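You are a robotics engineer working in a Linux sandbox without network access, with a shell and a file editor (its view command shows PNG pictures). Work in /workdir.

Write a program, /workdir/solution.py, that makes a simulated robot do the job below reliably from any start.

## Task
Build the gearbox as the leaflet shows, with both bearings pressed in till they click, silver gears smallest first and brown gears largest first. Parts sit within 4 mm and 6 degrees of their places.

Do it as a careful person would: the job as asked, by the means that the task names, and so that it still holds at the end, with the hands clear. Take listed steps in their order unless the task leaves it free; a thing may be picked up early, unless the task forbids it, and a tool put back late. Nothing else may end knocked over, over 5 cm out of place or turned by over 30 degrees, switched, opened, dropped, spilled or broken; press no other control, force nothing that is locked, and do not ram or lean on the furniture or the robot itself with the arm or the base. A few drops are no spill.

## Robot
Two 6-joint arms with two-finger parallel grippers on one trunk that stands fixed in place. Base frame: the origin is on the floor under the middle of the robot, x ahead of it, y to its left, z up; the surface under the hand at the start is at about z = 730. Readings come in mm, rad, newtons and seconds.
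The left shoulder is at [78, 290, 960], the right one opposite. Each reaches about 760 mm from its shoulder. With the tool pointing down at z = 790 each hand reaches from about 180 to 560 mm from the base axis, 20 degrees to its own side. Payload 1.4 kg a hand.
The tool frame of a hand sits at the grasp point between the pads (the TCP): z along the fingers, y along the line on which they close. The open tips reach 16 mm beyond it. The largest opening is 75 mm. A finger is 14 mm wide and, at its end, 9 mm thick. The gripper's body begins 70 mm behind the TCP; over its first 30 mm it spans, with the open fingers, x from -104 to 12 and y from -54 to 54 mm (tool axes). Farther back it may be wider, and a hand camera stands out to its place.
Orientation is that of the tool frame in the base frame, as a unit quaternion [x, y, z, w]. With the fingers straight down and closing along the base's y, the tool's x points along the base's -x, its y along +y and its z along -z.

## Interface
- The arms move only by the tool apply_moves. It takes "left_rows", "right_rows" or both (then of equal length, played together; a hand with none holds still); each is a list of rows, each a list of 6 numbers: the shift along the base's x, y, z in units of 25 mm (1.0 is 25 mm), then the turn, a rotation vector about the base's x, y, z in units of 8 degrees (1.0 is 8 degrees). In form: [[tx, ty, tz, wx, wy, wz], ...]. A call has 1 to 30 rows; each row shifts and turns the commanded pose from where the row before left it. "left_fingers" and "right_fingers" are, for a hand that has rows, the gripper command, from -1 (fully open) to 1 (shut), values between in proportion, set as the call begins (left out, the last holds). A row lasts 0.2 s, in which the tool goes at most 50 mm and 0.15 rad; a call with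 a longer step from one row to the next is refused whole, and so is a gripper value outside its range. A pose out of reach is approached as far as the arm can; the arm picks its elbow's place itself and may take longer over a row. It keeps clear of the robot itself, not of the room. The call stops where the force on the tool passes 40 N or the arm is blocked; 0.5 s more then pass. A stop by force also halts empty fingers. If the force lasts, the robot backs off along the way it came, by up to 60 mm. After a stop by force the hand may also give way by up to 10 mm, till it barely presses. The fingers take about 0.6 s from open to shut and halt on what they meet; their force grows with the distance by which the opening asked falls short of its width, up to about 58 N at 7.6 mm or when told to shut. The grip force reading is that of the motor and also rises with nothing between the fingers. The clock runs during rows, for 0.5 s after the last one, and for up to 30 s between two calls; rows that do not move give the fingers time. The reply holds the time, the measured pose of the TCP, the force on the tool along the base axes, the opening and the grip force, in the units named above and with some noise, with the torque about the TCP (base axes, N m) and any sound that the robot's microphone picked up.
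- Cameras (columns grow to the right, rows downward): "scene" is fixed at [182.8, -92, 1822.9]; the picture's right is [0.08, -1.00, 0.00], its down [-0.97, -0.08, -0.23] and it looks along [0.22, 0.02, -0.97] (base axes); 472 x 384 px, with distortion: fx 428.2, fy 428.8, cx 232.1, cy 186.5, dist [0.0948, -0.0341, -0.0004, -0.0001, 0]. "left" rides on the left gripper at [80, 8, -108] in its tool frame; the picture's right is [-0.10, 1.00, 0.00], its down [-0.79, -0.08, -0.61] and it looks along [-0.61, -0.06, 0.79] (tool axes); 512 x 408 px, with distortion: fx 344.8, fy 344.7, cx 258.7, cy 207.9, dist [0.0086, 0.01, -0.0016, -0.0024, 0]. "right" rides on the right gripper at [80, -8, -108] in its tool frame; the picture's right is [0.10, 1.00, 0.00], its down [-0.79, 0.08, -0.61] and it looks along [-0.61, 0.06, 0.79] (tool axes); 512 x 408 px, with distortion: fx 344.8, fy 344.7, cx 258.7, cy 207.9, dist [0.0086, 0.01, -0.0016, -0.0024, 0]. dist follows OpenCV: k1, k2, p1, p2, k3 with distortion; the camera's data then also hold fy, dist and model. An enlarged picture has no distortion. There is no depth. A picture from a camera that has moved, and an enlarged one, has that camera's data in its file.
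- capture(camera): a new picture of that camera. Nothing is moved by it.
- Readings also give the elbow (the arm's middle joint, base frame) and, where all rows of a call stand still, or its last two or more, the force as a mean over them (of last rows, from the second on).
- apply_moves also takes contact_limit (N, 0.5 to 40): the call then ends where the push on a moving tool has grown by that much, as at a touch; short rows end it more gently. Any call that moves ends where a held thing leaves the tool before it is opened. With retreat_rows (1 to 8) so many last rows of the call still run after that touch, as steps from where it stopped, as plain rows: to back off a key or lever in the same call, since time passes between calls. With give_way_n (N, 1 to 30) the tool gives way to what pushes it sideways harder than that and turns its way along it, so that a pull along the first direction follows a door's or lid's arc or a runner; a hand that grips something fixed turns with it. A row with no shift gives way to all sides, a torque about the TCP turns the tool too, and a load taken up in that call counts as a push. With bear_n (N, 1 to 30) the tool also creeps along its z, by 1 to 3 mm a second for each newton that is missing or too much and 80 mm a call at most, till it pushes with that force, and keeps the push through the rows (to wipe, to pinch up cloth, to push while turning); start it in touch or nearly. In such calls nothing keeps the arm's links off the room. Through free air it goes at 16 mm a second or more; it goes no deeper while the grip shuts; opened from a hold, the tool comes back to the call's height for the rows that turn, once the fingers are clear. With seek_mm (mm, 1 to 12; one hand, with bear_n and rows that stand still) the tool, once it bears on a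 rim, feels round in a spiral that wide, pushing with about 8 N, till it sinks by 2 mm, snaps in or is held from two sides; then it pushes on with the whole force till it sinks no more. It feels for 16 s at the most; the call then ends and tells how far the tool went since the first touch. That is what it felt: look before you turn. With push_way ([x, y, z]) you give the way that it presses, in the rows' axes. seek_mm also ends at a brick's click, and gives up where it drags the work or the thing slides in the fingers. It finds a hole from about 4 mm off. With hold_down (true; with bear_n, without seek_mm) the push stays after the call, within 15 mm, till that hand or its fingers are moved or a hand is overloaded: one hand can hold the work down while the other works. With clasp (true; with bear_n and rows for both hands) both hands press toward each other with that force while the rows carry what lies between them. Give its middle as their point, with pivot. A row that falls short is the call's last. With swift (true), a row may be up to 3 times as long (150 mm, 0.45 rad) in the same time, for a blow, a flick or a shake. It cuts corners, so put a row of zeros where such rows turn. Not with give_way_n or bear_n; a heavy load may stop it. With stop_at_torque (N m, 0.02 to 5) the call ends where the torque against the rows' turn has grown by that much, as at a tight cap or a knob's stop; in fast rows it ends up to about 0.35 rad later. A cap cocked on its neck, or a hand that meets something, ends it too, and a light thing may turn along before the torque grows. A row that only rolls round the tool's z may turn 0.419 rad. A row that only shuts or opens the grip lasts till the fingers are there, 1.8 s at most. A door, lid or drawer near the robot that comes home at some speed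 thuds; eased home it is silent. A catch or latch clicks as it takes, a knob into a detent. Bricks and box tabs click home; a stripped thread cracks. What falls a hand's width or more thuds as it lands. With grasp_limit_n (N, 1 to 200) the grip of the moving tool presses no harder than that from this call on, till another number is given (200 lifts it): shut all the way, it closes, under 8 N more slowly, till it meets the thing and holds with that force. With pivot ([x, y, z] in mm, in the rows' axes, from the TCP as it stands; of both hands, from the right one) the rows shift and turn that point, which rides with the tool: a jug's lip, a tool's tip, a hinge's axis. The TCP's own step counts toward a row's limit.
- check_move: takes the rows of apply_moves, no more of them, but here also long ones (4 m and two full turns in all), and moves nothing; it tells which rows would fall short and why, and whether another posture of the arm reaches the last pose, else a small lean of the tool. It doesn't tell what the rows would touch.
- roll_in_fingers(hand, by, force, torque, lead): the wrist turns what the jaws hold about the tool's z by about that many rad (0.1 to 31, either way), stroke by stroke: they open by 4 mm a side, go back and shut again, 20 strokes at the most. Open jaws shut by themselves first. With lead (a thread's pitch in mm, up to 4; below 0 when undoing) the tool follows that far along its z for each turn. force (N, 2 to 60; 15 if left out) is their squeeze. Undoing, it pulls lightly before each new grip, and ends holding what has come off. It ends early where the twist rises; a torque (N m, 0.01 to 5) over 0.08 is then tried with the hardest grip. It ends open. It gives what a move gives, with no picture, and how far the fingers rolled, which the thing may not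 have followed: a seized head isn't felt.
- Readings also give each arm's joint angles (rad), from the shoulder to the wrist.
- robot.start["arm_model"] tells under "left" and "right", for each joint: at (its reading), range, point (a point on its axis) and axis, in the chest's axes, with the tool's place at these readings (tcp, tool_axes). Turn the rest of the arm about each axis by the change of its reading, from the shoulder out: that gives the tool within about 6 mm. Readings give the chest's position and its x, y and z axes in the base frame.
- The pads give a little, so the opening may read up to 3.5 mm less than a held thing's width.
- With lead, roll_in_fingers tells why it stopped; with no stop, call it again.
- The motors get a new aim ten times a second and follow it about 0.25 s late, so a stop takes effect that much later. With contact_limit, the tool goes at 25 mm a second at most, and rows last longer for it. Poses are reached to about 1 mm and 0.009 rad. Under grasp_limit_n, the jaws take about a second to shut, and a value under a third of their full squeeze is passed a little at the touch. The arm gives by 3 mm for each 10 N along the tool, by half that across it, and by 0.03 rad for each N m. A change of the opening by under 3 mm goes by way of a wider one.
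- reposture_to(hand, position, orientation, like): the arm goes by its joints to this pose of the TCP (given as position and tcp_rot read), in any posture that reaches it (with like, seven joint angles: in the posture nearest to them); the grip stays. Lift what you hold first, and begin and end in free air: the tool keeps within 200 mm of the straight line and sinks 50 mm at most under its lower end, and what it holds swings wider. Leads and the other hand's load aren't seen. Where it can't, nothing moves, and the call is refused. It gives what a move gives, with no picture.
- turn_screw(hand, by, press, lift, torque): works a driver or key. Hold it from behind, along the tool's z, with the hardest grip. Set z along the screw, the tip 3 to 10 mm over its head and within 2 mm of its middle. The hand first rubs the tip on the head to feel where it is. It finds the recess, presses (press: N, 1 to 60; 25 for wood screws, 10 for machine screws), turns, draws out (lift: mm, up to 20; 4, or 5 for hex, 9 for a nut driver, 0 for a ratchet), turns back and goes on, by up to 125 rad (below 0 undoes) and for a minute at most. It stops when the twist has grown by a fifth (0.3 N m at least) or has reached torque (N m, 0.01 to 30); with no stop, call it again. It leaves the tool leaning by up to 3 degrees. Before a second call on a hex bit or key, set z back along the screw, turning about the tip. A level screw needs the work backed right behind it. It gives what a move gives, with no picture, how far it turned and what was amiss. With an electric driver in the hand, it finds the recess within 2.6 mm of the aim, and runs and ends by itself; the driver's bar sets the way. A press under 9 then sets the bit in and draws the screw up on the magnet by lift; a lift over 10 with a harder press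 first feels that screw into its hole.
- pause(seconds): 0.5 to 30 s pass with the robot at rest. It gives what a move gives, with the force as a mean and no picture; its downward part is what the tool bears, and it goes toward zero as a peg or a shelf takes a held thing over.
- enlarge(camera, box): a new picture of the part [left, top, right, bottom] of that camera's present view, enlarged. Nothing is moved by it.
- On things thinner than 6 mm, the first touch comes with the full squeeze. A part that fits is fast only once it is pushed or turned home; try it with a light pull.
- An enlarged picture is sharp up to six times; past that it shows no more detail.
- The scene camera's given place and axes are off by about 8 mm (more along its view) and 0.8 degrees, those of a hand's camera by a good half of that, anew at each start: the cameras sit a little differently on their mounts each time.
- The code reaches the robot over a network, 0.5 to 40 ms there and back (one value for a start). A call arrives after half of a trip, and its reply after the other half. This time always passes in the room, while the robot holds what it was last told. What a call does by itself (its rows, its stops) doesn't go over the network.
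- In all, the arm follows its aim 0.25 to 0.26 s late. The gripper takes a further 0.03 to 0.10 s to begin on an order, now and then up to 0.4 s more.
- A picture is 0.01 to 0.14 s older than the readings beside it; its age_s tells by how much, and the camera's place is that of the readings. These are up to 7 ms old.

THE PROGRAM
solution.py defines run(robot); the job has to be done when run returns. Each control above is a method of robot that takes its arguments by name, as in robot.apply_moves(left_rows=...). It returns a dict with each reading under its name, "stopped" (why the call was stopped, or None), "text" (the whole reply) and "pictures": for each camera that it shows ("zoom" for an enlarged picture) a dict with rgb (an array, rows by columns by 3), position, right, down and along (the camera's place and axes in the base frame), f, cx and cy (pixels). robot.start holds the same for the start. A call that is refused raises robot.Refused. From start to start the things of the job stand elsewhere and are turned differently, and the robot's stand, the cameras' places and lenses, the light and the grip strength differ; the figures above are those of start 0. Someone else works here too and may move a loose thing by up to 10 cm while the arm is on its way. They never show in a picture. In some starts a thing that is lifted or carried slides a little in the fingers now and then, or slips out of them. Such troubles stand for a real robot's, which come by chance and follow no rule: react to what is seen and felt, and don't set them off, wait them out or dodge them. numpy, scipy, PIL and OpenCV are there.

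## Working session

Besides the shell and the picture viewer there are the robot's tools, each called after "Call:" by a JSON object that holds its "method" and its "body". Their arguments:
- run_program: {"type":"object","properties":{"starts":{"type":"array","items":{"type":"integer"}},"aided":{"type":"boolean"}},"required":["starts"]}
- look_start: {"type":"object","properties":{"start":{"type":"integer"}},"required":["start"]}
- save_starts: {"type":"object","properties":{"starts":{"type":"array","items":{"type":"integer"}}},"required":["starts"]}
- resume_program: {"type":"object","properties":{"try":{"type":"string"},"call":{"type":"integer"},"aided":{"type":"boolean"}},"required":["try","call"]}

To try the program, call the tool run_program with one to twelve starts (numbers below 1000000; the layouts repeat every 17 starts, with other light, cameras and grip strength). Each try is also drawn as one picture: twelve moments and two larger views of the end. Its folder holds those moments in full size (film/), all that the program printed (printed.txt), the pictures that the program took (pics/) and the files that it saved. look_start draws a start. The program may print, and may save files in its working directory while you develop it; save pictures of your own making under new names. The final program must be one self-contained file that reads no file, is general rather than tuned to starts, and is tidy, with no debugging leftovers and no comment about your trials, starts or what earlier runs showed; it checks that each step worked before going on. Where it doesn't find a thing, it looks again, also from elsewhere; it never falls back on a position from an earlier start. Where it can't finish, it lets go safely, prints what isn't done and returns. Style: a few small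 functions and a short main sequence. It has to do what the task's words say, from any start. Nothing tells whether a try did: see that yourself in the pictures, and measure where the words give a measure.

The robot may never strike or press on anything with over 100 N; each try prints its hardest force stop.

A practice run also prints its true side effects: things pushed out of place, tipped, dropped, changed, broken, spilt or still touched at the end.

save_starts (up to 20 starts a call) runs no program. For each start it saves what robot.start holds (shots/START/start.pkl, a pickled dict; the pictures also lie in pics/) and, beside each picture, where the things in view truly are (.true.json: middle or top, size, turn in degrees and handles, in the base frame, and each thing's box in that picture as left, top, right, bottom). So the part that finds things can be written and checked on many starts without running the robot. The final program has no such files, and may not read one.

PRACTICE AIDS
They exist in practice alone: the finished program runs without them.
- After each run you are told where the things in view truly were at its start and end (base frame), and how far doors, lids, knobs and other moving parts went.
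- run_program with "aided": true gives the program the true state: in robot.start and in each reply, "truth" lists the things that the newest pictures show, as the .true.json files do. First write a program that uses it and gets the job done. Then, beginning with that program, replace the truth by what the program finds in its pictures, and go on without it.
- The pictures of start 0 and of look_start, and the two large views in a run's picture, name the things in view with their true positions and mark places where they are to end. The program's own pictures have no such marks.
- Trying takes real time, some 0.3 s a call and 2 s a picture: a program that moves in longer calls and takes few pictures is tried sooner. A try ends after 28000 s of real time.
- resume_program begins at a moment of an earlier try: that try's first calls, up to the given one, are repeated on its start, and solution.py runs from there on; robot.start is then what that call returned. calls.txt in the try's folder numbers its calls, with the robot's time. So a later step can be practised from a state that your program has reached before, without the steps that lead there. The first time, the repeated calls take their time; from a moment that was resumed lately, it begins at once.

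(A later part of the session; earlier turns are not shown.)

Call:
{"method": "run_program", "body": {"starts": [194,195,196,197,198,199]}}

```text
start 194: the program ran to its end; ended at 1027 s after 599 calls; force stops 0; side effects: none; picture: runs/048_start194/film.png
truly, at the start (base frame, mm): silver gear shaft middle [599.0, 296.0, 769.0], turned -142.0 degrees; small silver gear middle [559.0, 33.0, 740.0], turned -139.0 degrees; medium silver gear middle [374.0, -203.0, 736.0], turned 43.0 degrees; large silver gear middle [611.0, 107.0, 740.0], turned 50.0 degrees; brown gear shaft middle [615.0, 242.0, 769.0], turned -27.0 degrees; large brown gear middle [321.0, 36.0, 736.0], turned -9.0 degrees; medium brown gear middle [490.0, 273.0, 736.0], turned 142.0 degrees; small brown gear middle [383.0, -356.0, 736.0], turned -162.0 degrees; shaft bridge middle [497.0, -274.0, 736.0], turned -92.0 degrees; small red-sealed bearing middle [347.0, -117.0, 741.0], turned -105.0 degrees; large red-sealed bearing middle [330.0, 178.0, 741.0], turned 74.0 degrees; yellow bump stop middle [390.0, 430.0, 741.0], turned -90.0 degrees; spring collar middle [390.0, 660.0, 739.0], turned -90.0 degrees; black spring cap middle [490.0, 410.0, 739.0], turned -90.0 degrees; shaft block middle [425.0, 153.0, 742.0], turned -90.0 degrees; long gear tray middle [606.0, -108.0, 735.0], turned -87.0 degrees
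truly, at the end (base frame, mm): silver gear shaft middle [425.0, -34.0, 782.0], turned 117.0 degrees; small silver gear middle [425.0, -34.0, 773.0], turned 155.0 degrees; medium silver gear middle [425.0, -33.0, 786.0], turned -128.0 degrees; large silver gear middle [424.0, -34.0, 799.0], turned -42.0 degrees; brown gear shaft middle [425.0, -77.0, 782.0], turned -119.0 degrees; large brown gear middle [425.0, -77.0, 773.0], turned 69.0 degrees; medium brown gear middle [425.0, -77.0, 786.0], turned 106.0 degrees; small brown gear middle [425.0, -77.0, 799.0], turned 145.0 degrees; shaft bridge middle [425.0, -56.0, 813.0], turned -90.0 degrees; large red-sealed bearing middle [425.0, -77.0, 758.0], turned -158.0 degrees; yellow bump stop middle [390.0, 430.0, 741.0], turned -90.0 degrees; cork clutch disc middle [418.0, -485.0, 744.0], turned -90.0 degrees; spring collar middle [390.0, 660.0, 739.0], turned -90.0 degrees; black spring cap middle [490.0, 410.0, 739.0], turned -90.0 degrees; cork clutch disc middle [418.0, -629.0, 744.0], turned -76.0 degrees; ribbed drain board middle [490.0, -557.0, 736.0], turned -90.0 degrees
Trying again: the brown shaft is not where it should be.
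The gearbox is built.

start 195: the program ran to its end; ended at 1160 s after 652 calls; force stops 0; side effects: none; picture: runs/048_start195/film.png
truly, at the start (base frame, mm): silver gear shaft middle [461.0, 260.0, 769.0], turned -103.0 degrees; small silver gear middle [509.0, 276.0, 736.0], turned 102.0 degrees; medium silver gear middle [724.0, -264.0, 736.0], turned -143.0 degrees; large silver gear middle [461.0, -186.0, 740.0], turned -59.0 degrees; brown gear shaft middle [474.0, 328.0, 769.0], turned -106.0 degrees; large brown gear middle [597.0, -65.0, 740.0], turned 151.0 degrees; medium brown gear middle [591.0, -148.0, 740.0], turned 124.0 degrees; small brown gear middle [575.0, 79.0, 740.0], turned -6.0 degrees; shaft bridge middle [401.0, -290.0, 736.0], turned -12.0 degrees; small red-sealed bearing middle [427.0, 199.0, 742.0], turned -19.0 degrees; large red-sealed bearing middle [351.0, -188.0, 740.0], turned 45.0 degrees; yellow bump stop middle [390.0, 430.0, 741.0], turned -90.0 degrees; black spring cap middle [490.0, 410.0, 739.0], turned -90.0 degrees; spring collar middle [390.0, 660.0, 739.0], turned -90.0 degrees; cork clutch disc middle [418.0, -485.0, 744.0], turned -90.0 degrees; long gear tray middle [595.0, -55.0, 735.0], turned -90.0 degrees
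truly, at the end (base frame, mm): silver gear shaft middle [425.0, -34.0, 782.0], turned 172.0 degrees; large silver gear middle [425.0, -34.0, 799.0], turned 129.0 degrees; brown gear shaft middle [425.0, -76.0, 782.0], turned 84.0 degrees; large brown gear middle [425.0, -77.0, 773.0], turned 166.0 degrees; medium brown gear middle [425.0, -76.0, 786.0], turned 44.0 degrees; small brown gear middle [425.0, -76.0, 799.0], turned -14.0 degrees; shaft bridge middle [425.0, -55.0, 813.0], turned 90.0 degrees; small red-sealed bearing middle [425.0, -33.0, 760.0], turned -72.0 degrees; yellow bump stop middle [390.0, 430.0, 741.0], turned -90.0 degrees; cork clutch disc middle [418.0, -485.0, 744.0], turned -90.0 degrees; cork clutch disc middle [418.0, -629.0, 744.0], turned -76.0 degrees; black spring cap middle [490.0, 410.0, 739.0], turned -90.0 degrees; spring collar middle [390.0, 660.0, 739.0], turned -90.0 degrees; ribbed drain board middle [490.0, -557.0, 736.0], turned -90.0 degrees; cork clutch disc middle [562.0, -485.0, 744.0], turned -62.0 degrees; shaft block middle [422.0, 151.0, 742.0], turned -90.0 degrees
Trying again: the left arm did not get where it was sent.
The gearbox is built.

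start 196: the program ran to its end; ended at 969 s after 565 calls; force stops 0; side effects: none; picture: runs/048_start196/film.png
truly, at the start (base frame, mm): silver gear shaft middle [285.0, 224.0, 769.0], turned 66.0 degrees; small silver gear middle [456.0, 287.0, 736.0], turned -8.0 degrees; medium silver gear middle [540.0, -367.0, 736.0], turned 157.0 degrees; large silver gear middle [404.0, -186.0, 740.0], turned -54.0 degrees; brown gear shaft middle [261.0, 135.0, 769.0], turned 131.0 degrees; large brown gear middle [600.0, 73.0, 740.0], turned 179.0 degrees; medium brown gear middle [560.0, 161.0, 740.0], turned 166.0 degrees; small brown gear middle [555.0, 13.0, 740.0], turned -178.0 degrees; shaft bridge middle [364.0, -285.0, 736.0], turned -17.0 degrees; small red-sealed bearing middle [352.0, 318.0, 734.0], turned 22.0 degrees; large red-sealed bearing middle [456.0, -4.0, 742.0], turned -115.0 degrees; yellow bump stop middle [340.0, 430.0, 741.0], turned -90.0 degrees; black spring cap middle [440.0, 410.0, 739.0], turned -90.0 degrees; spring collar middle [340.0, 660.0, 739.0], turned -90.0 degrees; red shock spring middle [510.0, 650.0, 787.0], turned -90.0 degrees; shaft block middle [375.0, 153.0, 742.0], turned -90.0 degrees
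truly, at the end (base frame, mm): silver gear shaft middle [375.0, -33.0, 782.0], turned 60.0 degrees; small silver gear middle [375.0, -33.0, 773.0], turned 106.0 degrees; medium silver gear middle [374.0, -33.0, 786.0], turned -170.0 degrees; large silver gear middle [374.0, -33.0, 799.0], turned 100.0 degrees; brown gear shaft middle [375.0, -77.0, 782.0], turned 115.0 degrees; large brown gear middle [374.0, -76.0, 773.0], turned 71.0 degrees; medium brown gear middle [375.0, -77.0, 786.0], turned 112.0 degrees; small brown gear middle [375.0, -76.0, 799.0], turned -130.0 degrees; shaft bridge middle [375.0, -55.0, 813.0], turned 90.0 degrees; small red-sealed bearing middle [375.0, -33.0, 760.0], turned -87.0 degrees; yellow bump stop middle [340.0, 430.0, 741.0], turned -90.0 degrees; cork clutch disc middle [368.0, -485.0, 744.0], turned -90.0 degrees; black spring cap middle [440.0, 410.0, 739.0], turned -90.0 degrees; cork clutch disc middle [368.0, -629.0, 744.0], turned -76.0 degrees; spring collar middle [340.0, 660.0, 739.0], turned -90.0 degrees; ribbed drain board middle [440.0, -557.0, 736.0], turned -90.0 degrees
The gearbox is built.

start 197: the program ran to its end; ended at 1025 s after 605 calls; force stops 0; side effects: none; picture: runs/048_start197/film.png
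truly, at the start (base frame, mm): silver gear shaft middle [588.0, -51.0, 769.0], turned -160.0 degrees; small silver gear middle [361.0, 247.0, 736.0], turned 50.0 degrees; medium silver gear middle [375.0, -395.0, 736.0], turned -141.0 degrees; large silver gear middle [496.0, -194.0, 740.0], turned -9.0 degrees; brown gear shaft middle [441.0, -100.0, 746.0], turned -134.0 degrees; large brown gear middle [525.0, 26.0, 740.0], turned 151.0 degrees; medium brown gear middle [503.0, -111.0, 740.0], turned 153.0 degrees; small brown gear middle [416.0, -41.0, 740.0], turned 19.0 degrees; shaft bridge middle [263.0, -281.0, 736.0], turned -55.0 degrees; small red-sealed bearing middle [601.0, 203.0, 734.0], turned -93.0 degrees; large red-sealed bearing middle [277.0, 120.0, 744.0], turned 142.0 degrees; yellow bump stop middle [290.0, 380.0, 741.0], turned -90.0 degrees; black spring cap middle [390.0, 360.0, 739.0], turned -90.0 degrees; red shock spring middle [460.0, 600.0, 787.0], turned -90.0 degrees; spring collar middle [290.0, 610.0, 739.0], turned -90.0 degrees; long gear tray middle [520.0, -108.0, 735.0], turned -94.0 degrees
truly, at the end (base frame, mm): silver gear shaft middle [325.0, -84.0, 782.0], turned -94.0 degrees; small silver gear middle [325.0, -84.0, 773.0], turned 146.0 degrees; medium silver gear middle [325.0, -84.0, 786.0], turned -89.0 degrees; large silver gear middle [326.0, -84.0, 799.0], turned 59.0 degrees; brown gear shaft middle [325.0, -127.0, 782.0], turned -83.0 degrees; large brown gear middle [325.0, -126.0, 773.0], turned 69.0 degrees; medium brown gear middle [325.0, -127.0, 786.0], turned -150.0 degrees; small brown gear middle [325.0, -127.0, 799.0], turned -53.0 degrees; shaft bridge middle [325.0, -105.0, 813.0], turned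 90.0 degrees; yellow bump stop middle [290.0, 380.0, 741.0], turned -90.0 degrees; cork clutch disc middle [318.0, -535.0, 744.0], turned -90.0 degrees; spring collar middle [290.0, 610.0, 739.0], turned -90.0 degrees; black spring cap middle [390.0, 360.0, 739.0], turned -90.0 degrees; red shock spring middle [460.0, 600.0, 787.0], turned -90.0 degrees; ribbed drain board middle [390.0, -607.0, 736.0], turned -90.0 degrees; cork clutch disc middle [462.0, -535.0, 744.0], turned -62.0 degrees
The gearbox is built.

start 198: the program ran to its end; ended at 1378 s after 780 calls; force stops 0; side effects: none; picture: runs/048_start198/film.png
truly, at the start (base frame, mm): silver gear shaft middle [471.0, 53.0, 777.0], turned -177.0 degrees; small silver gear middle [377.0, -103.0, 736.0], turned -129.0 degrees; medium silver gear middle [446.0, -264.0, 736.0], turned 12.0 degrees; large silver gear middle [625.0, 104.0, 740.0], turned 18.0 degrees; brown gear shaft middle [397.0, 229.0, 742.0], turned 13.0 degrees; large brown gear middle [666.0, -8.0, 740.0], turned 22.0 degrees; medium brown gear middle [490.0, 278.0, 736.0], turned -83.0 degrees; small brown gear middle [757.0, -365.0, 736.0], turned 42.0 degrees; shaft bridge middle [452.0, -364.0, 736.0], turned 29.0 degrees; small red-sealed bearing middle [548.0, -31.0, 742.0], turned -102.0 degrees; large red-sealed bearing middle [629.0, 209.0, 736.0], turned 34.0 degrees; shaft block middle [444.0, 103.0, 742.0], turned -94.0 degrees; yellow bump stop middle [440.0, 380.0, 741.0], turned -90.0 degrees; black spring cap middle [540.0, 360.0, 739.0], turned -90.0 degrees; long gear tray middle [645.0, -105.0, 735.0], turned -90.0 degrees
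truly, at the end (base frame, mm): silver gear shaft middle [475.0, -83.0, 782.0], turned 169.0 degrees; small silver gear middle [475.0, -84.0, 773.0], turned -134.0 degrees; medium silver gear middle [475.0, -83.0, 786.0], turned 179.0 degrees; large silver gear middle [475.0, -84.0, 799.0], turned -17.0 degrees; brown gear shaft middle [475.0, -127.0, 782.0], turned -162.0 degrees; large brown gear middle [475.0, -127.0, 773.0], turned 2.0 degrees; medium brown gear middle [475.0, -127.0, 786.0], turned 131.0 degrees; small brown gear middle [475.0, -127.0, 799.0], turned 101.0 degrees; shaft bridge middle [475.0, -105.0, 813.0], turned 90.0 degrees; large red-sealed bearing middle [475.0, -126.0, 758.0], turned -6.0 degrees; yellow bump stop middle [440.0, 380.0, 741.0], turned -90.0 degrees; spring collar middle [440.0, 610.0, 739.0], turned -90.0 degrees; cork clutch disc middle [468.0, -535.0, 744.0], turned -90.0 degrees; black spring cap middle [540.0, 360.0, 739.0], turned -90.0 degrees
The gearbox is built.

start 199: the program ran to its end; ended at 1020 s after 599 calls; force stops 0; side effects: none; picture: runs/048_start199/film.png
truly, at the start (base frame, mm): silver gear shaft middle [313.0, 171.0, 748.0], turned -3.0 degrees; small silver gear middle [631.0, -44.0, 736.0], turned -93.0 degrees; medium silver gear middle [632.0, -290.0, 736.0], turned -178.0 degrees; large silver gear middle [324.0, -149.0, 736.0], turned 152.0 degrees; brown gear shaft middle [389.0, -117.0, 777.0], turned -6.0 degrees; large brown gear middle [543.0, -34.0, 740.0], turned -175.0 degrees; medium brown gear middle [555.0, 221.0, 740.0], turned 128.0 degrees; small brown gear middle [575.0, -127.0, 740.0], turned 92.0 degrees; shaft bridge middle [365.0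, -221.0, 736.0], turned -14.0 degrees; small red-sealed bearing middle [584.0, 313.0, 734.0], turned 3.0 degrees; large red-sealed bearing middle [433.0, 312.0, 736.0], turned -56.0 degrees; yellow bump stop middle [340.0, 480.0, 741.0], turned -90.0 degrees; black spring cap middle [440.0, 460.0, 739.0], turned -90.0 degrees; spring collar middle [340.0, 710.0, 739.0], turned -90.0 degrees; shaft block middle [375.0, 203.0, 742.0], turned -90.0 degrees; long gear tray middle [545.0, -5.0, 735.0], turned -90.0 degrees
truly, at the end (base frame, mm): silver gear shaft middle [375.0, 17.0, 782.0], turned 19.0 degrees; medium silver gear middle [375.0, 16.0, 786.0], turned -140.0 degrees; large silver gear middle [375.0, 16.0, 799.0], turned -33.0 degrees; brown gear shaft middle [375.0, -27.0, 782.0], turned 5.0 degrees; large brown gear middle [375.0, -27.0, 773.0], turned 129.0 degrees; medium brown gear middle [375.0, -27.0, 786.0], turned 50.0 degrees; small brown gear middle [375.0, -27.0, 799.0], turned 49.0 degrees; shaft bridge middle [375.0, -6.0, 813.0], turned 90.0 degrees; large red-sealed bearing middle [375.0, -27.0, 758.0], turned -139.0 degrees; yellow bump stop middle [340.0, 480.0, 741.0], turned -90.0 degrees; cork clutch disc middle [368.0, -435.0, 744.0], turned -90.0 degrees; cork clutch disc middle [368.0, -579.0, 744.0], turned -76.0 degrees; black spring cap middle [440.0, 460.0, 739.0], turned -90.0 degrees; ribbed drain board middle [440.0, -507.0, 736.0], turned -90.0 degrees; shaft block middle [375.0, 198.0, 742.0], turned -88.0 degrees; cork clutch disc middle [512.0, -435.0, 744.0], turned -62.0 degrees
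Trying again: the fingers did not get down round the silver shaft.
Trying again: the bridge is not where it should be.
The gearbox is built.
```

View /workdir/runs/048_start198/film.png

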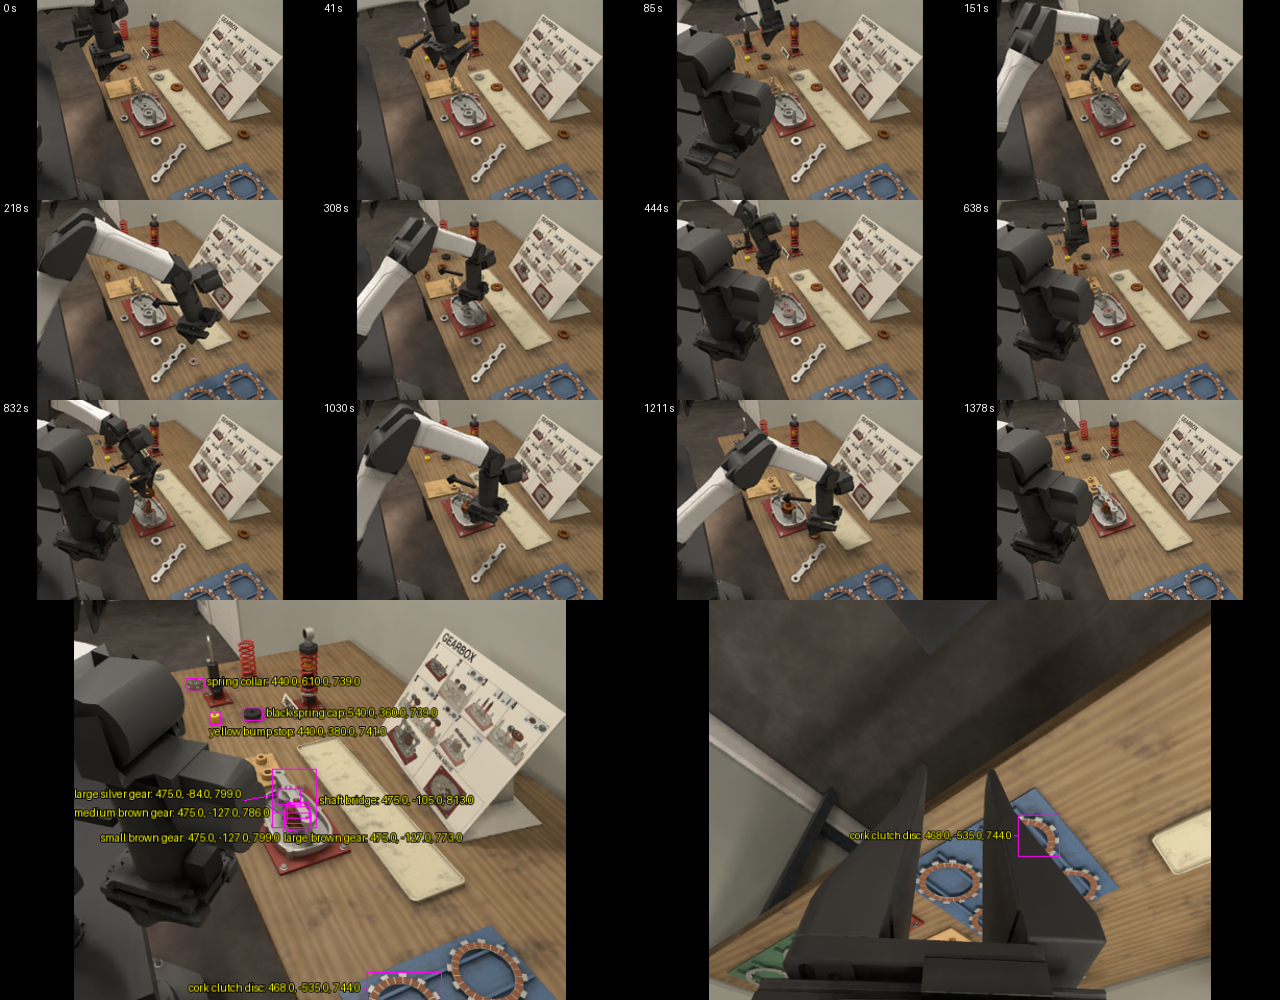

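```bash
cd /workdir; sed -n 1,520p solution.py
```

```text
"""Builds the gearbox: bearings, shafts, gears and bridge, in the leaflet's order.

Everything is found by fitting edge models to pictures of the hand cameras. The housing
serves as the gauge that tells how a hand truly stands. Lengths are in mm, angles in
degrees, poses are 4 x 4 matrices in the base frame.
"""
from functools import cached_property

import cv2
import numpy as np
from numpy.linalg import inv, norm
from scipy.spatial.transform import Rotation

TABLE = 730.0
SAFE = TABLE + 112          # whatever travels stays above this
HOPELESS = 500.0            # in planning, a cost of a few points is a liking; this much is a bar
UP = np.array([0.0, 0, 1])
RANDOM = np.random.default_rng(0)


class Setback(Exception):
    """A step did not work; it is tried again from a fresh look."""


class GiveUp(Exception):
    """The job can't be finished."""


class Lost(Setback):
    def __init__(self, part):
        super().__init__(f"the {part.name} is not where it should be")


# ---------------------------------------------------------------- poses

def pose(position=(0, 0, 0), rotation=(0, 0, 0)):
    """Pose(s) from position(s) and rotation vector(s)."""
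    position, rotation = np.broadcast_arrays(np.asarray(position, float), np.radians(rotation))
    result = np.tile(np.eye(4), position.shape[:-1] + (1, 1))
    matrices = Rotation.from_rotvec(rotation.reshape(-1, 3)).as_matrix()
    result[..., :3, :3] = matrices.reshape(result[..., :3, :3].shape)
    result[..., :3, 3] = position
    return result


def turn(axis, angle):
    return pose(rotation=np.multiply.outer(angle, np.eye(3)["xyz".index(axis)]))


DOWN = turn("y", 180)       # the tool with its fingers straight down


def rotation_of(poses):
    matrices = poses[..., :3, :3]
    return Rotation.from_matrix(matrices.reshape(-1, 3, 3)).as_rotvec(degrees=True).reshape(matrices.shape[:-1])


def angle_between(poses, other):
    return norm(rotation_of(poses @ inv(other)), axis=-1)


def carry(poses, points):
    """The points, given in the frame of the pose(s), in the outer frame."""
    moved = np.atleast_2d(points) @ np.swapaxes(poses[..., :3, :3], -1, -2) + poses[..., None, :3, 3]
    return moved if np.ndim(points) > 1 else moved[..., 0, :]


def nudged(poses, about, shift, rotation):
    """The pose(s) turned about a point and shifted, in the outer frame."""
    return pose(about + shift, rotation) @ pose(-about) @ poses


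def heading(vector):
    return np.degrees(np.arctan2(vector[..., 1], vector[..., 0]))


def tilt_of(placed):
    return np.degrees(np.arccos(np.clip(placed[..., 2, 2], -1, 1)))


def dot(vectors, others):
    return (vectors * others).sum(-1)


def unit(vectors):
    return vectors / (norm(vectors, axis=-1, keepdims=True) + 1e-12)


# ---------------------------------------------------------------- shapes
# An edge is a row of a point and the edge's direction there. A thing's edges come in groups,
# and a picture has to show them all for the thing to count as seen. A third group is mere texture.

def circle(radius, z, count, x=0.0, y=0.0):
    angle = np.arange(count) * 2 * np.pi / count
    cos, sin = np.cos(angle), np.sin(angle)
    return np.c_[x + radius * cos, y + radius * sin, 0 * cos + z, -sin, cos, 0 * cos]


def line(start, end, count):
    start, span = np.array(start, float), np.subtract(end, start)
    return np.c_[start + np.outer((np.arange(count) + 0.5) / count, span), np.tile(unit(span), (count, 1))]


def front(edges):
    return edges[edges[:, 0] > 0.2 * abs(edges[:, 1])]


def carry_edges(poses, edges):
    points = carry(poses, edges[:, :3])
    return np.concatenate([points, carry(poses, edges[:, :3] + edges[:, 3:]) - points], -1).reshape(-1, 6)


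class Thing:
    """Something that can be seen. Its frame has the origin under its middle and z up."""
    round = True            # it may stand at any turn about its z
    period = 720.0          # after this turn about its z it looks the same
    colour = None           # "brown", "silver", "shiny" or "red", judged at self.patches
    good = 0.55             # the least score that counts as seen
    shade = 0.0             # how much less will do where it stands steeply, with its face in the shade
    shown = 0.75            # the share of it that a picture should hold
    curved = 1.0            # how much straight edges count against a spot being its middle
    steepest = 0.4          # the least cosine between its z and the line to the eye at which to search for it
    doubt = 2.5             # the tilt that a picture can't be sure of
    grip_height = 4.5       # where the fingertips come to lie on it
    leeway = 2.5            # how exactly they must lie there
    spare = 4.3             # how much higher they may lie where there is no room beside it
    depth = 0.0             # how far they reach on past that place
    entry = 0.0             # the height over its seat at which it is lined up
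    caught = 5.0            # the height over its seat under which it may be let go
    lowered = 2.0           # the height over its seat down to which the hand must be free
    roll = np.eye(4)        # the frame in its own in which it is gripped, with z toward the hand

    def __init__(self, name, radius, height, seat=(0, 0, 0)):
        self.name, self.radius, self.height, self.seat = name, radius, height, pose(seat)
        self.middle = np.array([0, 0, height / 2])
        self.size = radius
        self.guides = np.zeros((1, 3))
        self.pose, self.score, self.last_place = None, 0.0, None
        self.placed = self.fitted = False       # let go at its seat; seen to sit there
        self.in_the_way = False                 # it has to be moved before its turn comes
        self.steps, self.tried = 0, []          # steps spent on it; tool poses at which it could not be taken
        self.detour = 14.0      # the cost of setting it down to take it anew

    @property
    def place(self):
        return carry(self.pose, self.middle)

    @property
    def width(self):
        return 2 * self.radius

    @property
    def strayed(self):
        """Whether it has once got away, so that it may lean or stand in any way."""
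        return self.last_place is not None

    @property
    def doubtful(self):
        return self.pose is None or not self.fitted and self.score < self.good + 0.2

    @cached_property
    def hull(self):
        return np.vstack(self.body())

    def lumps(self):
        return [carry(self.pose, lump) for lump in self.body()]

    def marks(self):
        """The points of it at which something else might be seen by mistake."""
        return carry(self.pose, np.vstack([self.patches, self.middle]))

    def clearance(self, poses):
        """How far its lowest point is above the table, at each pose."""
        return (poses[..., 2, :3] @ self.hull.T).min(-1) + poses[..., 2, 3] - TABLE

    def forget(self):
        if self.pose is not None:
            self.last_place, self.pose, self.placed = self.place, None, False

    def turned_like(self, placed, other):
        """The pose, turned about its own z to match the other pose as far as the shape allows."""
        angle = heading((inv(placed) @ other)[:3, 0])
        return placed @ turn("z", angle if self.round else 180 * round(angle / 180))

    def holds(self, height=None, skew=0):
        """For each turn and each way of holding it, the tool's pose with the fingertips at that height."""
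        slants, offsets = np.array(self.ways(), float).T
        tips = np.c_[np.clip(slants / 5, -4, 3) * (not self.depth), 0 * slants, 0 * slants + 16 - self.depth]
        places = np.c_[offsets, 0 * slants, 0 * slants + (height or self.grip_height)]
        turns = turn("z", np.arange(0, 360, 10) if self.round else np.array([90, 270]))
        turns = self.roll @ turns
        return turns[:, None] @ pose(places) @ turn("x", skew) @ turn("y", -slants) @ DOWN @ pose(-tips)

    def ways(self):
        """The slant between its z and the fingers, and how far past its middle the fingertips lie."""
        steep = [(slant, -6) for slant in (-42, -54, -66, -78, -90)]
        return steep + [(slant, 0) for slant in range(-30, 41, 5)] + [(slant, 2.5) for slant in (44.5, 48, 51)]

    def measure(self, holds):
        """The slant and the offset of these holds."""
        slants = np.degrees(np.arctan2(-holds[..., 2, 0], -holds[..., 2, 2]))
        return slants, norm(carry(holds, (0, 0, 16 - self.depth))[..., :2], axis=-1)

    def rise(self, placed):
        """How far the fingertips must rise from their hold to be clear of it."""
        top = carry(placed, self.hull)[:, 2].max()
        return top - carry(placed, (0, 0, self.grip_height))[2] + 8

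    def hold_cost(self, holds):
        """How ill it would go into its seat from these holds."""
        slants, offsets = self.measure(holds)
        return (slants / 14) ** 2 + (offsets / self.size * 6) ** 2

    def steadied(self, seen, like):
        """The seen pose with the other pose's z, if the two differ by less than a picture can tell."""
        axis = np.degrees(np.cross(seen[:3, 2], like[:3, 2]))
        close = seen[:3, 2] @ like[:3, 2] > np.cos(np.radians(self.doubt))
        return nudged(seen, carry(seen, (0, 0, self.height)), 0, axis) if close else seen

    def lays(self, slant):
        """The ways to set it down on the origin from a hold of this slant. If aslant, it falls flat by itself."""
        tilt = min(-slant - 15, 60) if slant < -35 else 0
        return [pose((0, 0, self.radius * np.sin(np.radians(tilt))), (0, tilt, 0))]

    def cosine(self, sights):
        """How squarely it is seen, for each sight: a direction to the eye in its own frame."""
        return sights[..., 2].clip(-1, 1)

    def visible(self, group, sights):
        """Which edges of a group show, for each sight."""
        on_side = self.round & (self.outline[group][:, 2] < 0.8 * self.height)
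        return (sights[:, 2:] > self.steepest - 0.35) & ~(on_side & (sights[:, 2:] > 0.62))

    def overall(self, shares, sights):
        """One score from the shares of its groups of edges that a picture shows."""
        return np.prod(shares, 0) ** (1 / len(shares))

    def facing(self, poses, eye):
        """The same poses, with x as nearly toward the eye as the shape allows."""
        return poses @ turn("z", self.period * np.round(heading(carry(inv(poses), eye)) / self.period))

    def rests(self, grain):
        """Batches of random ways in which it may be turned on spots whose edges run along these headings."""
        count = len(grain)
        tilts = [RANDOM.uniform(0, 35, count) * (RANDOM.random(count) < 0.5)]
        tilts += [RANDOM.uniform(35, 115, count).clip(0, 90) for _ in range(3 * self.strayed)]
        return [turn("z", RANDOM.uniform(0, 360, count)) @ turn("x", tilt) @ turn("z", 7 * grain) for tilt in tilts]

    def resting(self, poses, floor):
        """How likely it is that it rests at these poses, on something of this height."""
        odd = 0 if self.strayed else self.odd_tilt(poses)
        return 1 / (1 + ((self.clearance(poses) - floor - 3) / 28) ** 4 + (odd / 45) ** 4)

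    def odd_tilt(self, poses):
        return tilt_of(poses)

    def body(self):
        """Convex lumps of points that enclose it."""
        return [np.vstack([circle(self.radius, z, 16)[:, :3] for z in (0, self.height)])]


class Bearing(Thing):
    colour, good, shade, doubt, period = "red", 0.65, 0.1, 6.5, 0.1

    def __init__(self, name, radius, height, seat):
        super().__init__(name, radius, height, seat)
        side = [line((0, y, 0.5), (0, y, 0.8 * height), 10) for y in (radius, -radius)]
        side.append(front(circle(radius, 0.5, 60)))
        rings = [circle(share * radius, height, 40) for share in (0.98, 0.577, 0.845, 0.436)]
        self.outline = [np.vstack(rings[:2] + side), np.vstack(rings[2:])]
        self.patches = circle(0.71 * radius, height, 24)[:, :3]
        self.grip_height, self.leeway, self.spare = 0.48 * height, 0.17 * height, 0.2 * height
        self.entry, self.lowered, self.caught = 35 - seat[2], 27.5 - seat[2], 29.5 - seat[2]


class Gear(Thing):
    shade = 0.14

    def __init__(self, name, teeth, seat):
        pitch = 0.8 * teeth
        super().__init__(name, pitch - 0.6, 13.0, seat)
        self.colour = "brown" if "brown" in name else "silver"
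        bore = 11.0 if self.colour == "brown" else 8.85
        root, tip, face = pitch - 2.3, pitch + 0.75, 11.5
        tooth = np.vstack([line((root, 1.75 * side, face), (tip, 0.66 * side, face), 4)[1:3] for side in (1, -1)]
                          + [circle(tip, face, 1), circle(root, face, 2 * teeth)[1:2]])
        ridge = np.vstack([line((tip, y, 2), (tip, y, 11), 4) for y in (0.66, -0.66)] + [circle(tip, 2, 1)])
        self.period = 360 / teeth
        turns = turn("z", np.arange(teeth) * self.period)
        hub = [circle(bore + 2.85, 12.7, 36), circle(bore + 0.7, 12.9, 36), circle(bore, 11.2, 40)]
        self.outline = [np.vstack([carry_edges(turns, tooth), front(carry_edges(turns, ridge))]), np.vstack(hub)]
        self.patches = circle((bore + 1 + root) / 2, 12, 24)[:, :3]
        self.entry, self.lowered, self.caught = 97 - seat[2], max(64 - seat[2], 2), 70 - seat[2]


class Shaft(Thing):
    good, curved, steepest, period = 0.43, 0.0, -1, 0.1
    grip_height, leeway, spare, depth, doubt = 47.0, 3.0, 2.0, 4.5, 0.0
    entry, caught = 24.0, 10.0

    def __init__(self, name, journal, spline, seat):
        super().__init__(name, spline, 78.0, seat)
        self.colour = "brown" if "brown" in name else "shiny"
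        collar = spline + 3.1
        self.profile = np.array([(0, journal - 1.2), (1.2, journal), (20.7, journal), (20.71, collar),
                                 (23.4, collar), (23.41, spline), (61, spline), (63.4, spline - 1.85),
                                 (63.41, 5.6), (74.5, 5.6), (78, 2.95)])
        self.size = 22.0
        self.patches = line((0, 0, 25), (0, 0, 70), 24)[:, :3]
        rings = [circle(radius, z, int(3 * radius))
                 for z, radius in [(0.4, journal - 0.5), *np.delete(self.profile, (0, 1, 6), 0)]]
        flanks = [line((0, side * radius, low), (0, side * radius, high), count) for side in (1, -1)
                  for radius, low, high, count in ((journal, 2, 20, 10), (spline, 24, 61, 20), (5.6, 64, 74, 8))]
        ribs = carry_edges(turn("z", np.linspace(-50, 50, 17)), line((spline, 0, 27), (spline, 0, 58), 5))
        self.outline = [np.vstack(rings), np.vstack(flanks), ribs]
        eyes = carry(turn("y", np.arange(0, 181, 5)), (0, 0, 250)) + self.middle
        self.showing = [np.array([self.unhidden(edges[:, :3], eye) for eye in eyes]) for edges in self.outline]

    def unhidden(self, points, eye):
        ray = points[:, None] + unit(eye - points)[:, None] * np.r_[0.5, 1:12, 12:60:2][:, None]
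        return ~(norm(ray[..., :2], axis=-1) < np.interp(ray[..., 2], *self.profile.T, 0, 0) - 0.4).any(1)

    def visible(self, group, sights):
        shown = self.showing[group][np.round(np.degrees(np.arccos(self.cosine(sights))) / 5).astype(int)]
        return shown * (abs(sights[:, 2:]) < 0.97)

    def overall(self, shares, sights):
        """Any streaks fit its flanks and ribs, so its rings have to show too, the more so end on."""
        return super().overall(shares, sights) * np.minimum(shares[0] / (0.25 + 0.22 * sights[:, 2] ** 2), 1) ** 1.5

    def rests(self, grain):
        spreads = (6, 30, 30) if self.strayed else (6,)
        return [turn("z", grain)] + [turn("z", grain) @ turn("y", RANDOM.normal(90, s, len(grain))) for s in spreads]

    def ways(self):
        return [(slant, 0) for slant in np.r_[-120:-70:10, -55, -51, 5:61:5, 70:130:10]] + [(65, -2)]

    def hold_cost(self, holds):
        slants = self.measure(holds)[0]
        return np.where(abs(slants - 4) < 64, np.minimum(((slants - 20) / 8) ** 2, abs(slants) / 12 + 1), 80)

    def lays(self, slant):
        return [np.eye(4), pose((-39, 0, self.radius + 4.7)) @ turn("y", 94)]

    def odd_tilt(self, poses):
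        return np.minimum(3 * tilt_of(poses), 1.6 * abs(tilt_of(poses) - 90))

    def body(self):
        return [np.vstack([circle(radius, z, 12)[:, :3] for z, radius in self.profile[index:index + 2]])
                for index in (1, 3, 5)] + [np.vstack([circle(5.6, z, 12)[:, :3] for z in (63, 78)])]


class Bridge(Thing):
    round, colour, shown, curved = False, "silver", 0.6, 0.0
    grip_height, entry = 4.0, 19.0
    HOLES = ((-78, 4.6), (-21.6, 6.3), (21.6, 6.3), (78, 4.6))

    def __init__(self, name, seat):
        super().__init__(name, 9.0, 12.0, seat)
        self.size, self.guides = 55.0, np.array([(0, -60, 0), (0, 60, 0)])
        rings = [circle(radius, z, count, y=y) for y, bore in self.HOLES
                 for radius, z, count in ((13.95, 12, 32), (bore + 1.6, 12, 20), (bore, 10.1, 20))]
        sides = [line((x, start, 10.8), (x, end, 10.8), 10)
                 for x in (-8.6, 8.6) for start, end in ((-66, -34), (-9, 9), (34, 66))]
        steps = np.vstack([line((x, side * y, 1.5), (x, side * y, 10.5), 5) for side in (1, -1)
                           for x, y in ((9, 10.9), (9, 32.3), (9, 67.3), (0.5, 91.8))])
        face, steps = np.vstack(rings + sides), np.vstack([steps, steps * (-1, 1, 1, 1, 1, 1)])
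        edges = np.vstack([face, face * (1, 1, -1, 1, 1, 1) + (0, 0, 12, 0, 0, 0), steps])
        self.outline = [edges[edges[:, 1] < 0], edges[edges[:, 1] > 0], steps]
        self.patches = np.array([(0, y, 7) for y in (-60, -50, -40, -4, 4, 40, 50, 60)], float)

    def marks(self):
        return carry(self.pose, line((0, -90, 6), (0, 90, 6), 15)[:, :3])

    def cosine(self, sights):
        return norm(sights[..., ::2], axis=-1).clip(0, 1)

    def visible(self, group, sights):
        """The edges of the face toward the eye and, seen from aside, those of the side toward it."""
        x, _, z, _, _, across = self.outline[group].T
        on_face = (across == 0) & (np.sign(z - 6) * sights[:, 2:] > 0.2 * abs(sights[:, :1]))
        return on_face | ((across > 0) | (abs(x) > 8.5)) & (np.sign(x) * sights[:, :1] > abs(sights[:, 2:]))

    def overall(self, shares, sights):
        """Seen from aside it is little more than two streaks, so the steps between them have to show too."""
        aside = abs(sights[:, 0]) > 1.5 * abs(sights[:, 2])
        return super().overall(shares[:2], sights) * np.minimum(shares[2] / 0.4, 1) ** aside

    @property
    def edgewise(self):
        """1 or -1 if it stands on one of its long sides, else 0."""
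        return np.sign(self.pose[2, 0]) * (abs(self.pose[2, 0]) > self.pose[2, 2])

    @property
    def roll(self):
        return nudged(np.eye(4), self.middle, 0, (0, 90 * self.edgewise, 0))

    @property
    def width(self):
        return self.height if self.edgewise else super().width

    def ways(self):
        return [(slant, offset) for slant in range(-30, 46, 5) for offset in (0, 50, -50)]

    def hold_cost(self, holds):
        return np.full(holds.shape[:-2], 80) if self.edgewise else super().hold_cost(holds)

    def lays(self, slant):
        return [nudged(np.eye(4), self.middle, 8 * UP * abs(self.edgewise), (0, -45 * self.edgewise, 0))]

    def rests(self, grain):
        kinds = [(0, 0, 0)] + [(0, 12, 15), (0, 25, 30), (90, 8, 5), (90, 20, 25)] * self.strayed
        leans = [RANDOM.normal((0, roll), spreads, (len(grain), 2)).T for roll, *spreads in kinds]
        return [turn("z", grain + 90) @ turn("x", pitch) @ turn("y", roll) for pitch, roll in leans]

    def body(self):
        bar = np.array([(x, y, z) for x in (-9, 9) for y in (-78, 78) for z in (1, 11)], float)
        return [bar] + [np.vstack([circle(14, z, 12, y=y)[:, :3] for z in (0, 12)]) for y, _ in self.HOLES]


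class Housing(Thing):
    round, good, shown = False, 0.5, 0.3
    BOSSES = [(side * x, y) for x, y in ((56.4, 0), (34.6, 84), (41.8, -84.1)) for side in (1, -1)]
    WALLS = ((58.16, 98.2, 0.672), (52.27, 91.62, 0.617))
    POCKETS = ((21.6, 18), (-21.6, 24))

    def __init__(self):
        super().__init__("housing", 75.0, 40.0)
        parts = []
        for side in (1, -1):
            parts += [line((74.3 * side, -112, 8), (74.3 * side, 112, 8), 30),
                      line((-72, 114.2 * side, 8), (72, 114.2 * side, 8), 20),
                      circle(7.3, 8, 14, 63, 103.2 * side), circle(7.3, 8, 14, -63, 103.2 * side),
                      circle(6.9, 77, 20, y=78 * side), circle(2.5, 85.5, 10, y=78 * side)]
        for x, y in self.BOSSES:
            parts += [circle(7.2, 29.3, 14, x, y), circle(3.3, 29.3, 10, x, y)]
        for wall in (self.wall(*shape) for shape in self.WALLS):
            parts.append(wall[norm(wall[:, None, :2] - self.BOSSES, axis=2).min(1) > 10])
        self.edges = np.vstack(parts + [circle(radius, 29.1, 40, y=y) for y, radius in self.POCKETS])
        self.fitted, self.score = True, 0.5

    def marks(self):
        return carry(self.pose, [(0, y, z) for y in (-78, 78) for z in (40, 55, 70)])

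    def fence(self, x, y, margin, farthest=0):
        """The height of the other things on the table. They stand outside the parts' area, the tall ones far off.
        That area reaches to the side at least as far as given."""
        x, y = x - self.place[0], abs(y - self.place[1])
        beside, corner = np.maximum(x - 315, y - max(farthest, 410)), np.minimum(x - 170, y - 405)
        return TABLE + np.maximum(2.5 * (beside + margin), 20 * (corner + margin)).clip(0)

    def seen_from(self, eye):
        """Leaves out the edges that the wall hides from this point of its frame, and adds the flanks of the posts."""
        points = self.edges[:, :3]
        shares = (np.arange(13, 30, 4)[:, None] - points[:, 2]) / (eye[2] - points[:, 2])
        x, y, _ = np.moveaxis(points + shares[..., None] * (eye - points), -1, 0)
        hidden = (points[:, 2] < 20) & (abs(x / (58 - 0.0665 * y)) ** 3 + abs(y / 98) ** 3 < 1).any(0)
        flanks = []
        for foot in np.array([(0, -78, 0), (0, 78, 0)]):
            across = np.cross(unit(eye - foot - 60 * UP), UP)
            flanks += [line(foot + radius * unit(across) + low * UP, foot + radius * unit(across) + high * UP,
                            int(0.6 * (high - low) * norm(across) ** 4))
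                       for radius, low, high in ((7, 30, 76), (-7, 30, 76), (4, 77, 84), (-4, 77, 84))]
        self.outline = [np.vstack([self.edges[~hidden]] + flanks)]

    @staticmethod
    def wall(width, length, power):
        """Evenly spaced edges along the top of the egg-shaped wall."""
        angle = np.linspace(0, 2 * np.pi, 2001)
        y = length * np.sign(np.sin(angle)) * abs(np.sin(angle)) ** power
        x = (width - 0.0665 * y) * np.sign(np.cos(angle)) * abs(np.cos(angle)) ** power
        way = np.r_[0, np.cumsum(np.hypot(np.diff(x), np.diff(y)))]
        even = np.linspace(0, way[-1], 481)
        points = np.c_[np.interp(even, way, x), np.interp(even, way, y), 0 * even + 29.1]
        return np.c_[points[1::3], unit(points[2::3] - points[:-1:3])]

    def rests(self, grain):
        return [pose(rotation=RANDOM.normal(0, (3, 3, 6), (len(grain), 3)))]

    def body(self):
        def prism(ring, top):
            return np.vstack([np.c_[ring[:, :2], 0 * ring[:, 0] + z] for z in (0, top)])
        plate = np.array([(75, 115), (-75, 115), (-75, -115), (75, -115)])
        wall = np.stack([self.wall(*shape)[::5] for shape in self.WALLS], 1)
        posts = ([(x, y, 7.2, 30) for x, y in self.BOSSES] + [(x, y, 7.3, 15) for x in (-63, 63) for y in (-103, 103)]
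                 + [(0, y, radius, 29.5) for y, radius in self.POCKETS] + [(0, -78, 7, 87), (0, 78, 7, 87)])
        return ([prism(plate, 8)] + [prism(np.vstack(piece), 30) for piece in zip(wall, np.roll(wall, 1, 0))]
                + [prism(circle(radius, 0, 12, x, y), top) for x, y, radius, top in posts])


class Fingers(Thing):
    """The outline of both fingers as their camera sees it, in the tool frame."""
    round, good, steepest = False, 0.7, -1
    CORNERS = np.array([(-34.9, 0, -24.6), (-7.3, 0.2, 16), (5.3, 0.1, 16.1), (6.2, 2.7, 16.2),
                        (6.3, 7.6, -11.9), (7.5, 18.8, -41)])

    def __init__(self, opening):
        super().__init__("fingers", 40.0, 0.0)
        corners = self.CORNERS + (0, opening / 2, 0)
        one = np.vstack([line(corners[i], corners[i + 1], count) for i, count in enumerate((20, 10, 6, 24, 20))])
        self.outline = [one, one * (1, -1, 1, 1, -1, 1)]


def leaflet_parts():
    """The parts in the order in which they go in, each with its place in the housing."""
    small, large = 21.6, -21.6
    return [Bearing("small bearing", 14, 8, (0, small, 26)), Bearing("large bearing", 20, 12, (0, large, 22)),
            Shaft("silver shaft", 5.7, 8.2, (0, small, 13)), Shaft("brown shaft", 8.1, 10.1, (0, large, 13)),
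            Gear("large brown gear", 34, (0, large, 37)), Gear("small silver gear", 20, (0, small, 37)),
            Gear("medium brown gear", 30, (0, large, 50)), Gear("medium silver gear", 24, (0, small, 50)),
            Gear("small brown gear", 25, (0, large, 63)), Gear("large silver gear", 29, (0, small, 63)),
            Bridge("bridge", (0, 0, 77))]


# ---------------------------------------------------------------- seeing

def sample(image, u, v):
    return cv2.remap(image, u.astype(np.float32), v.astype(np.float32), cv2.INTER_LINEAR)
```

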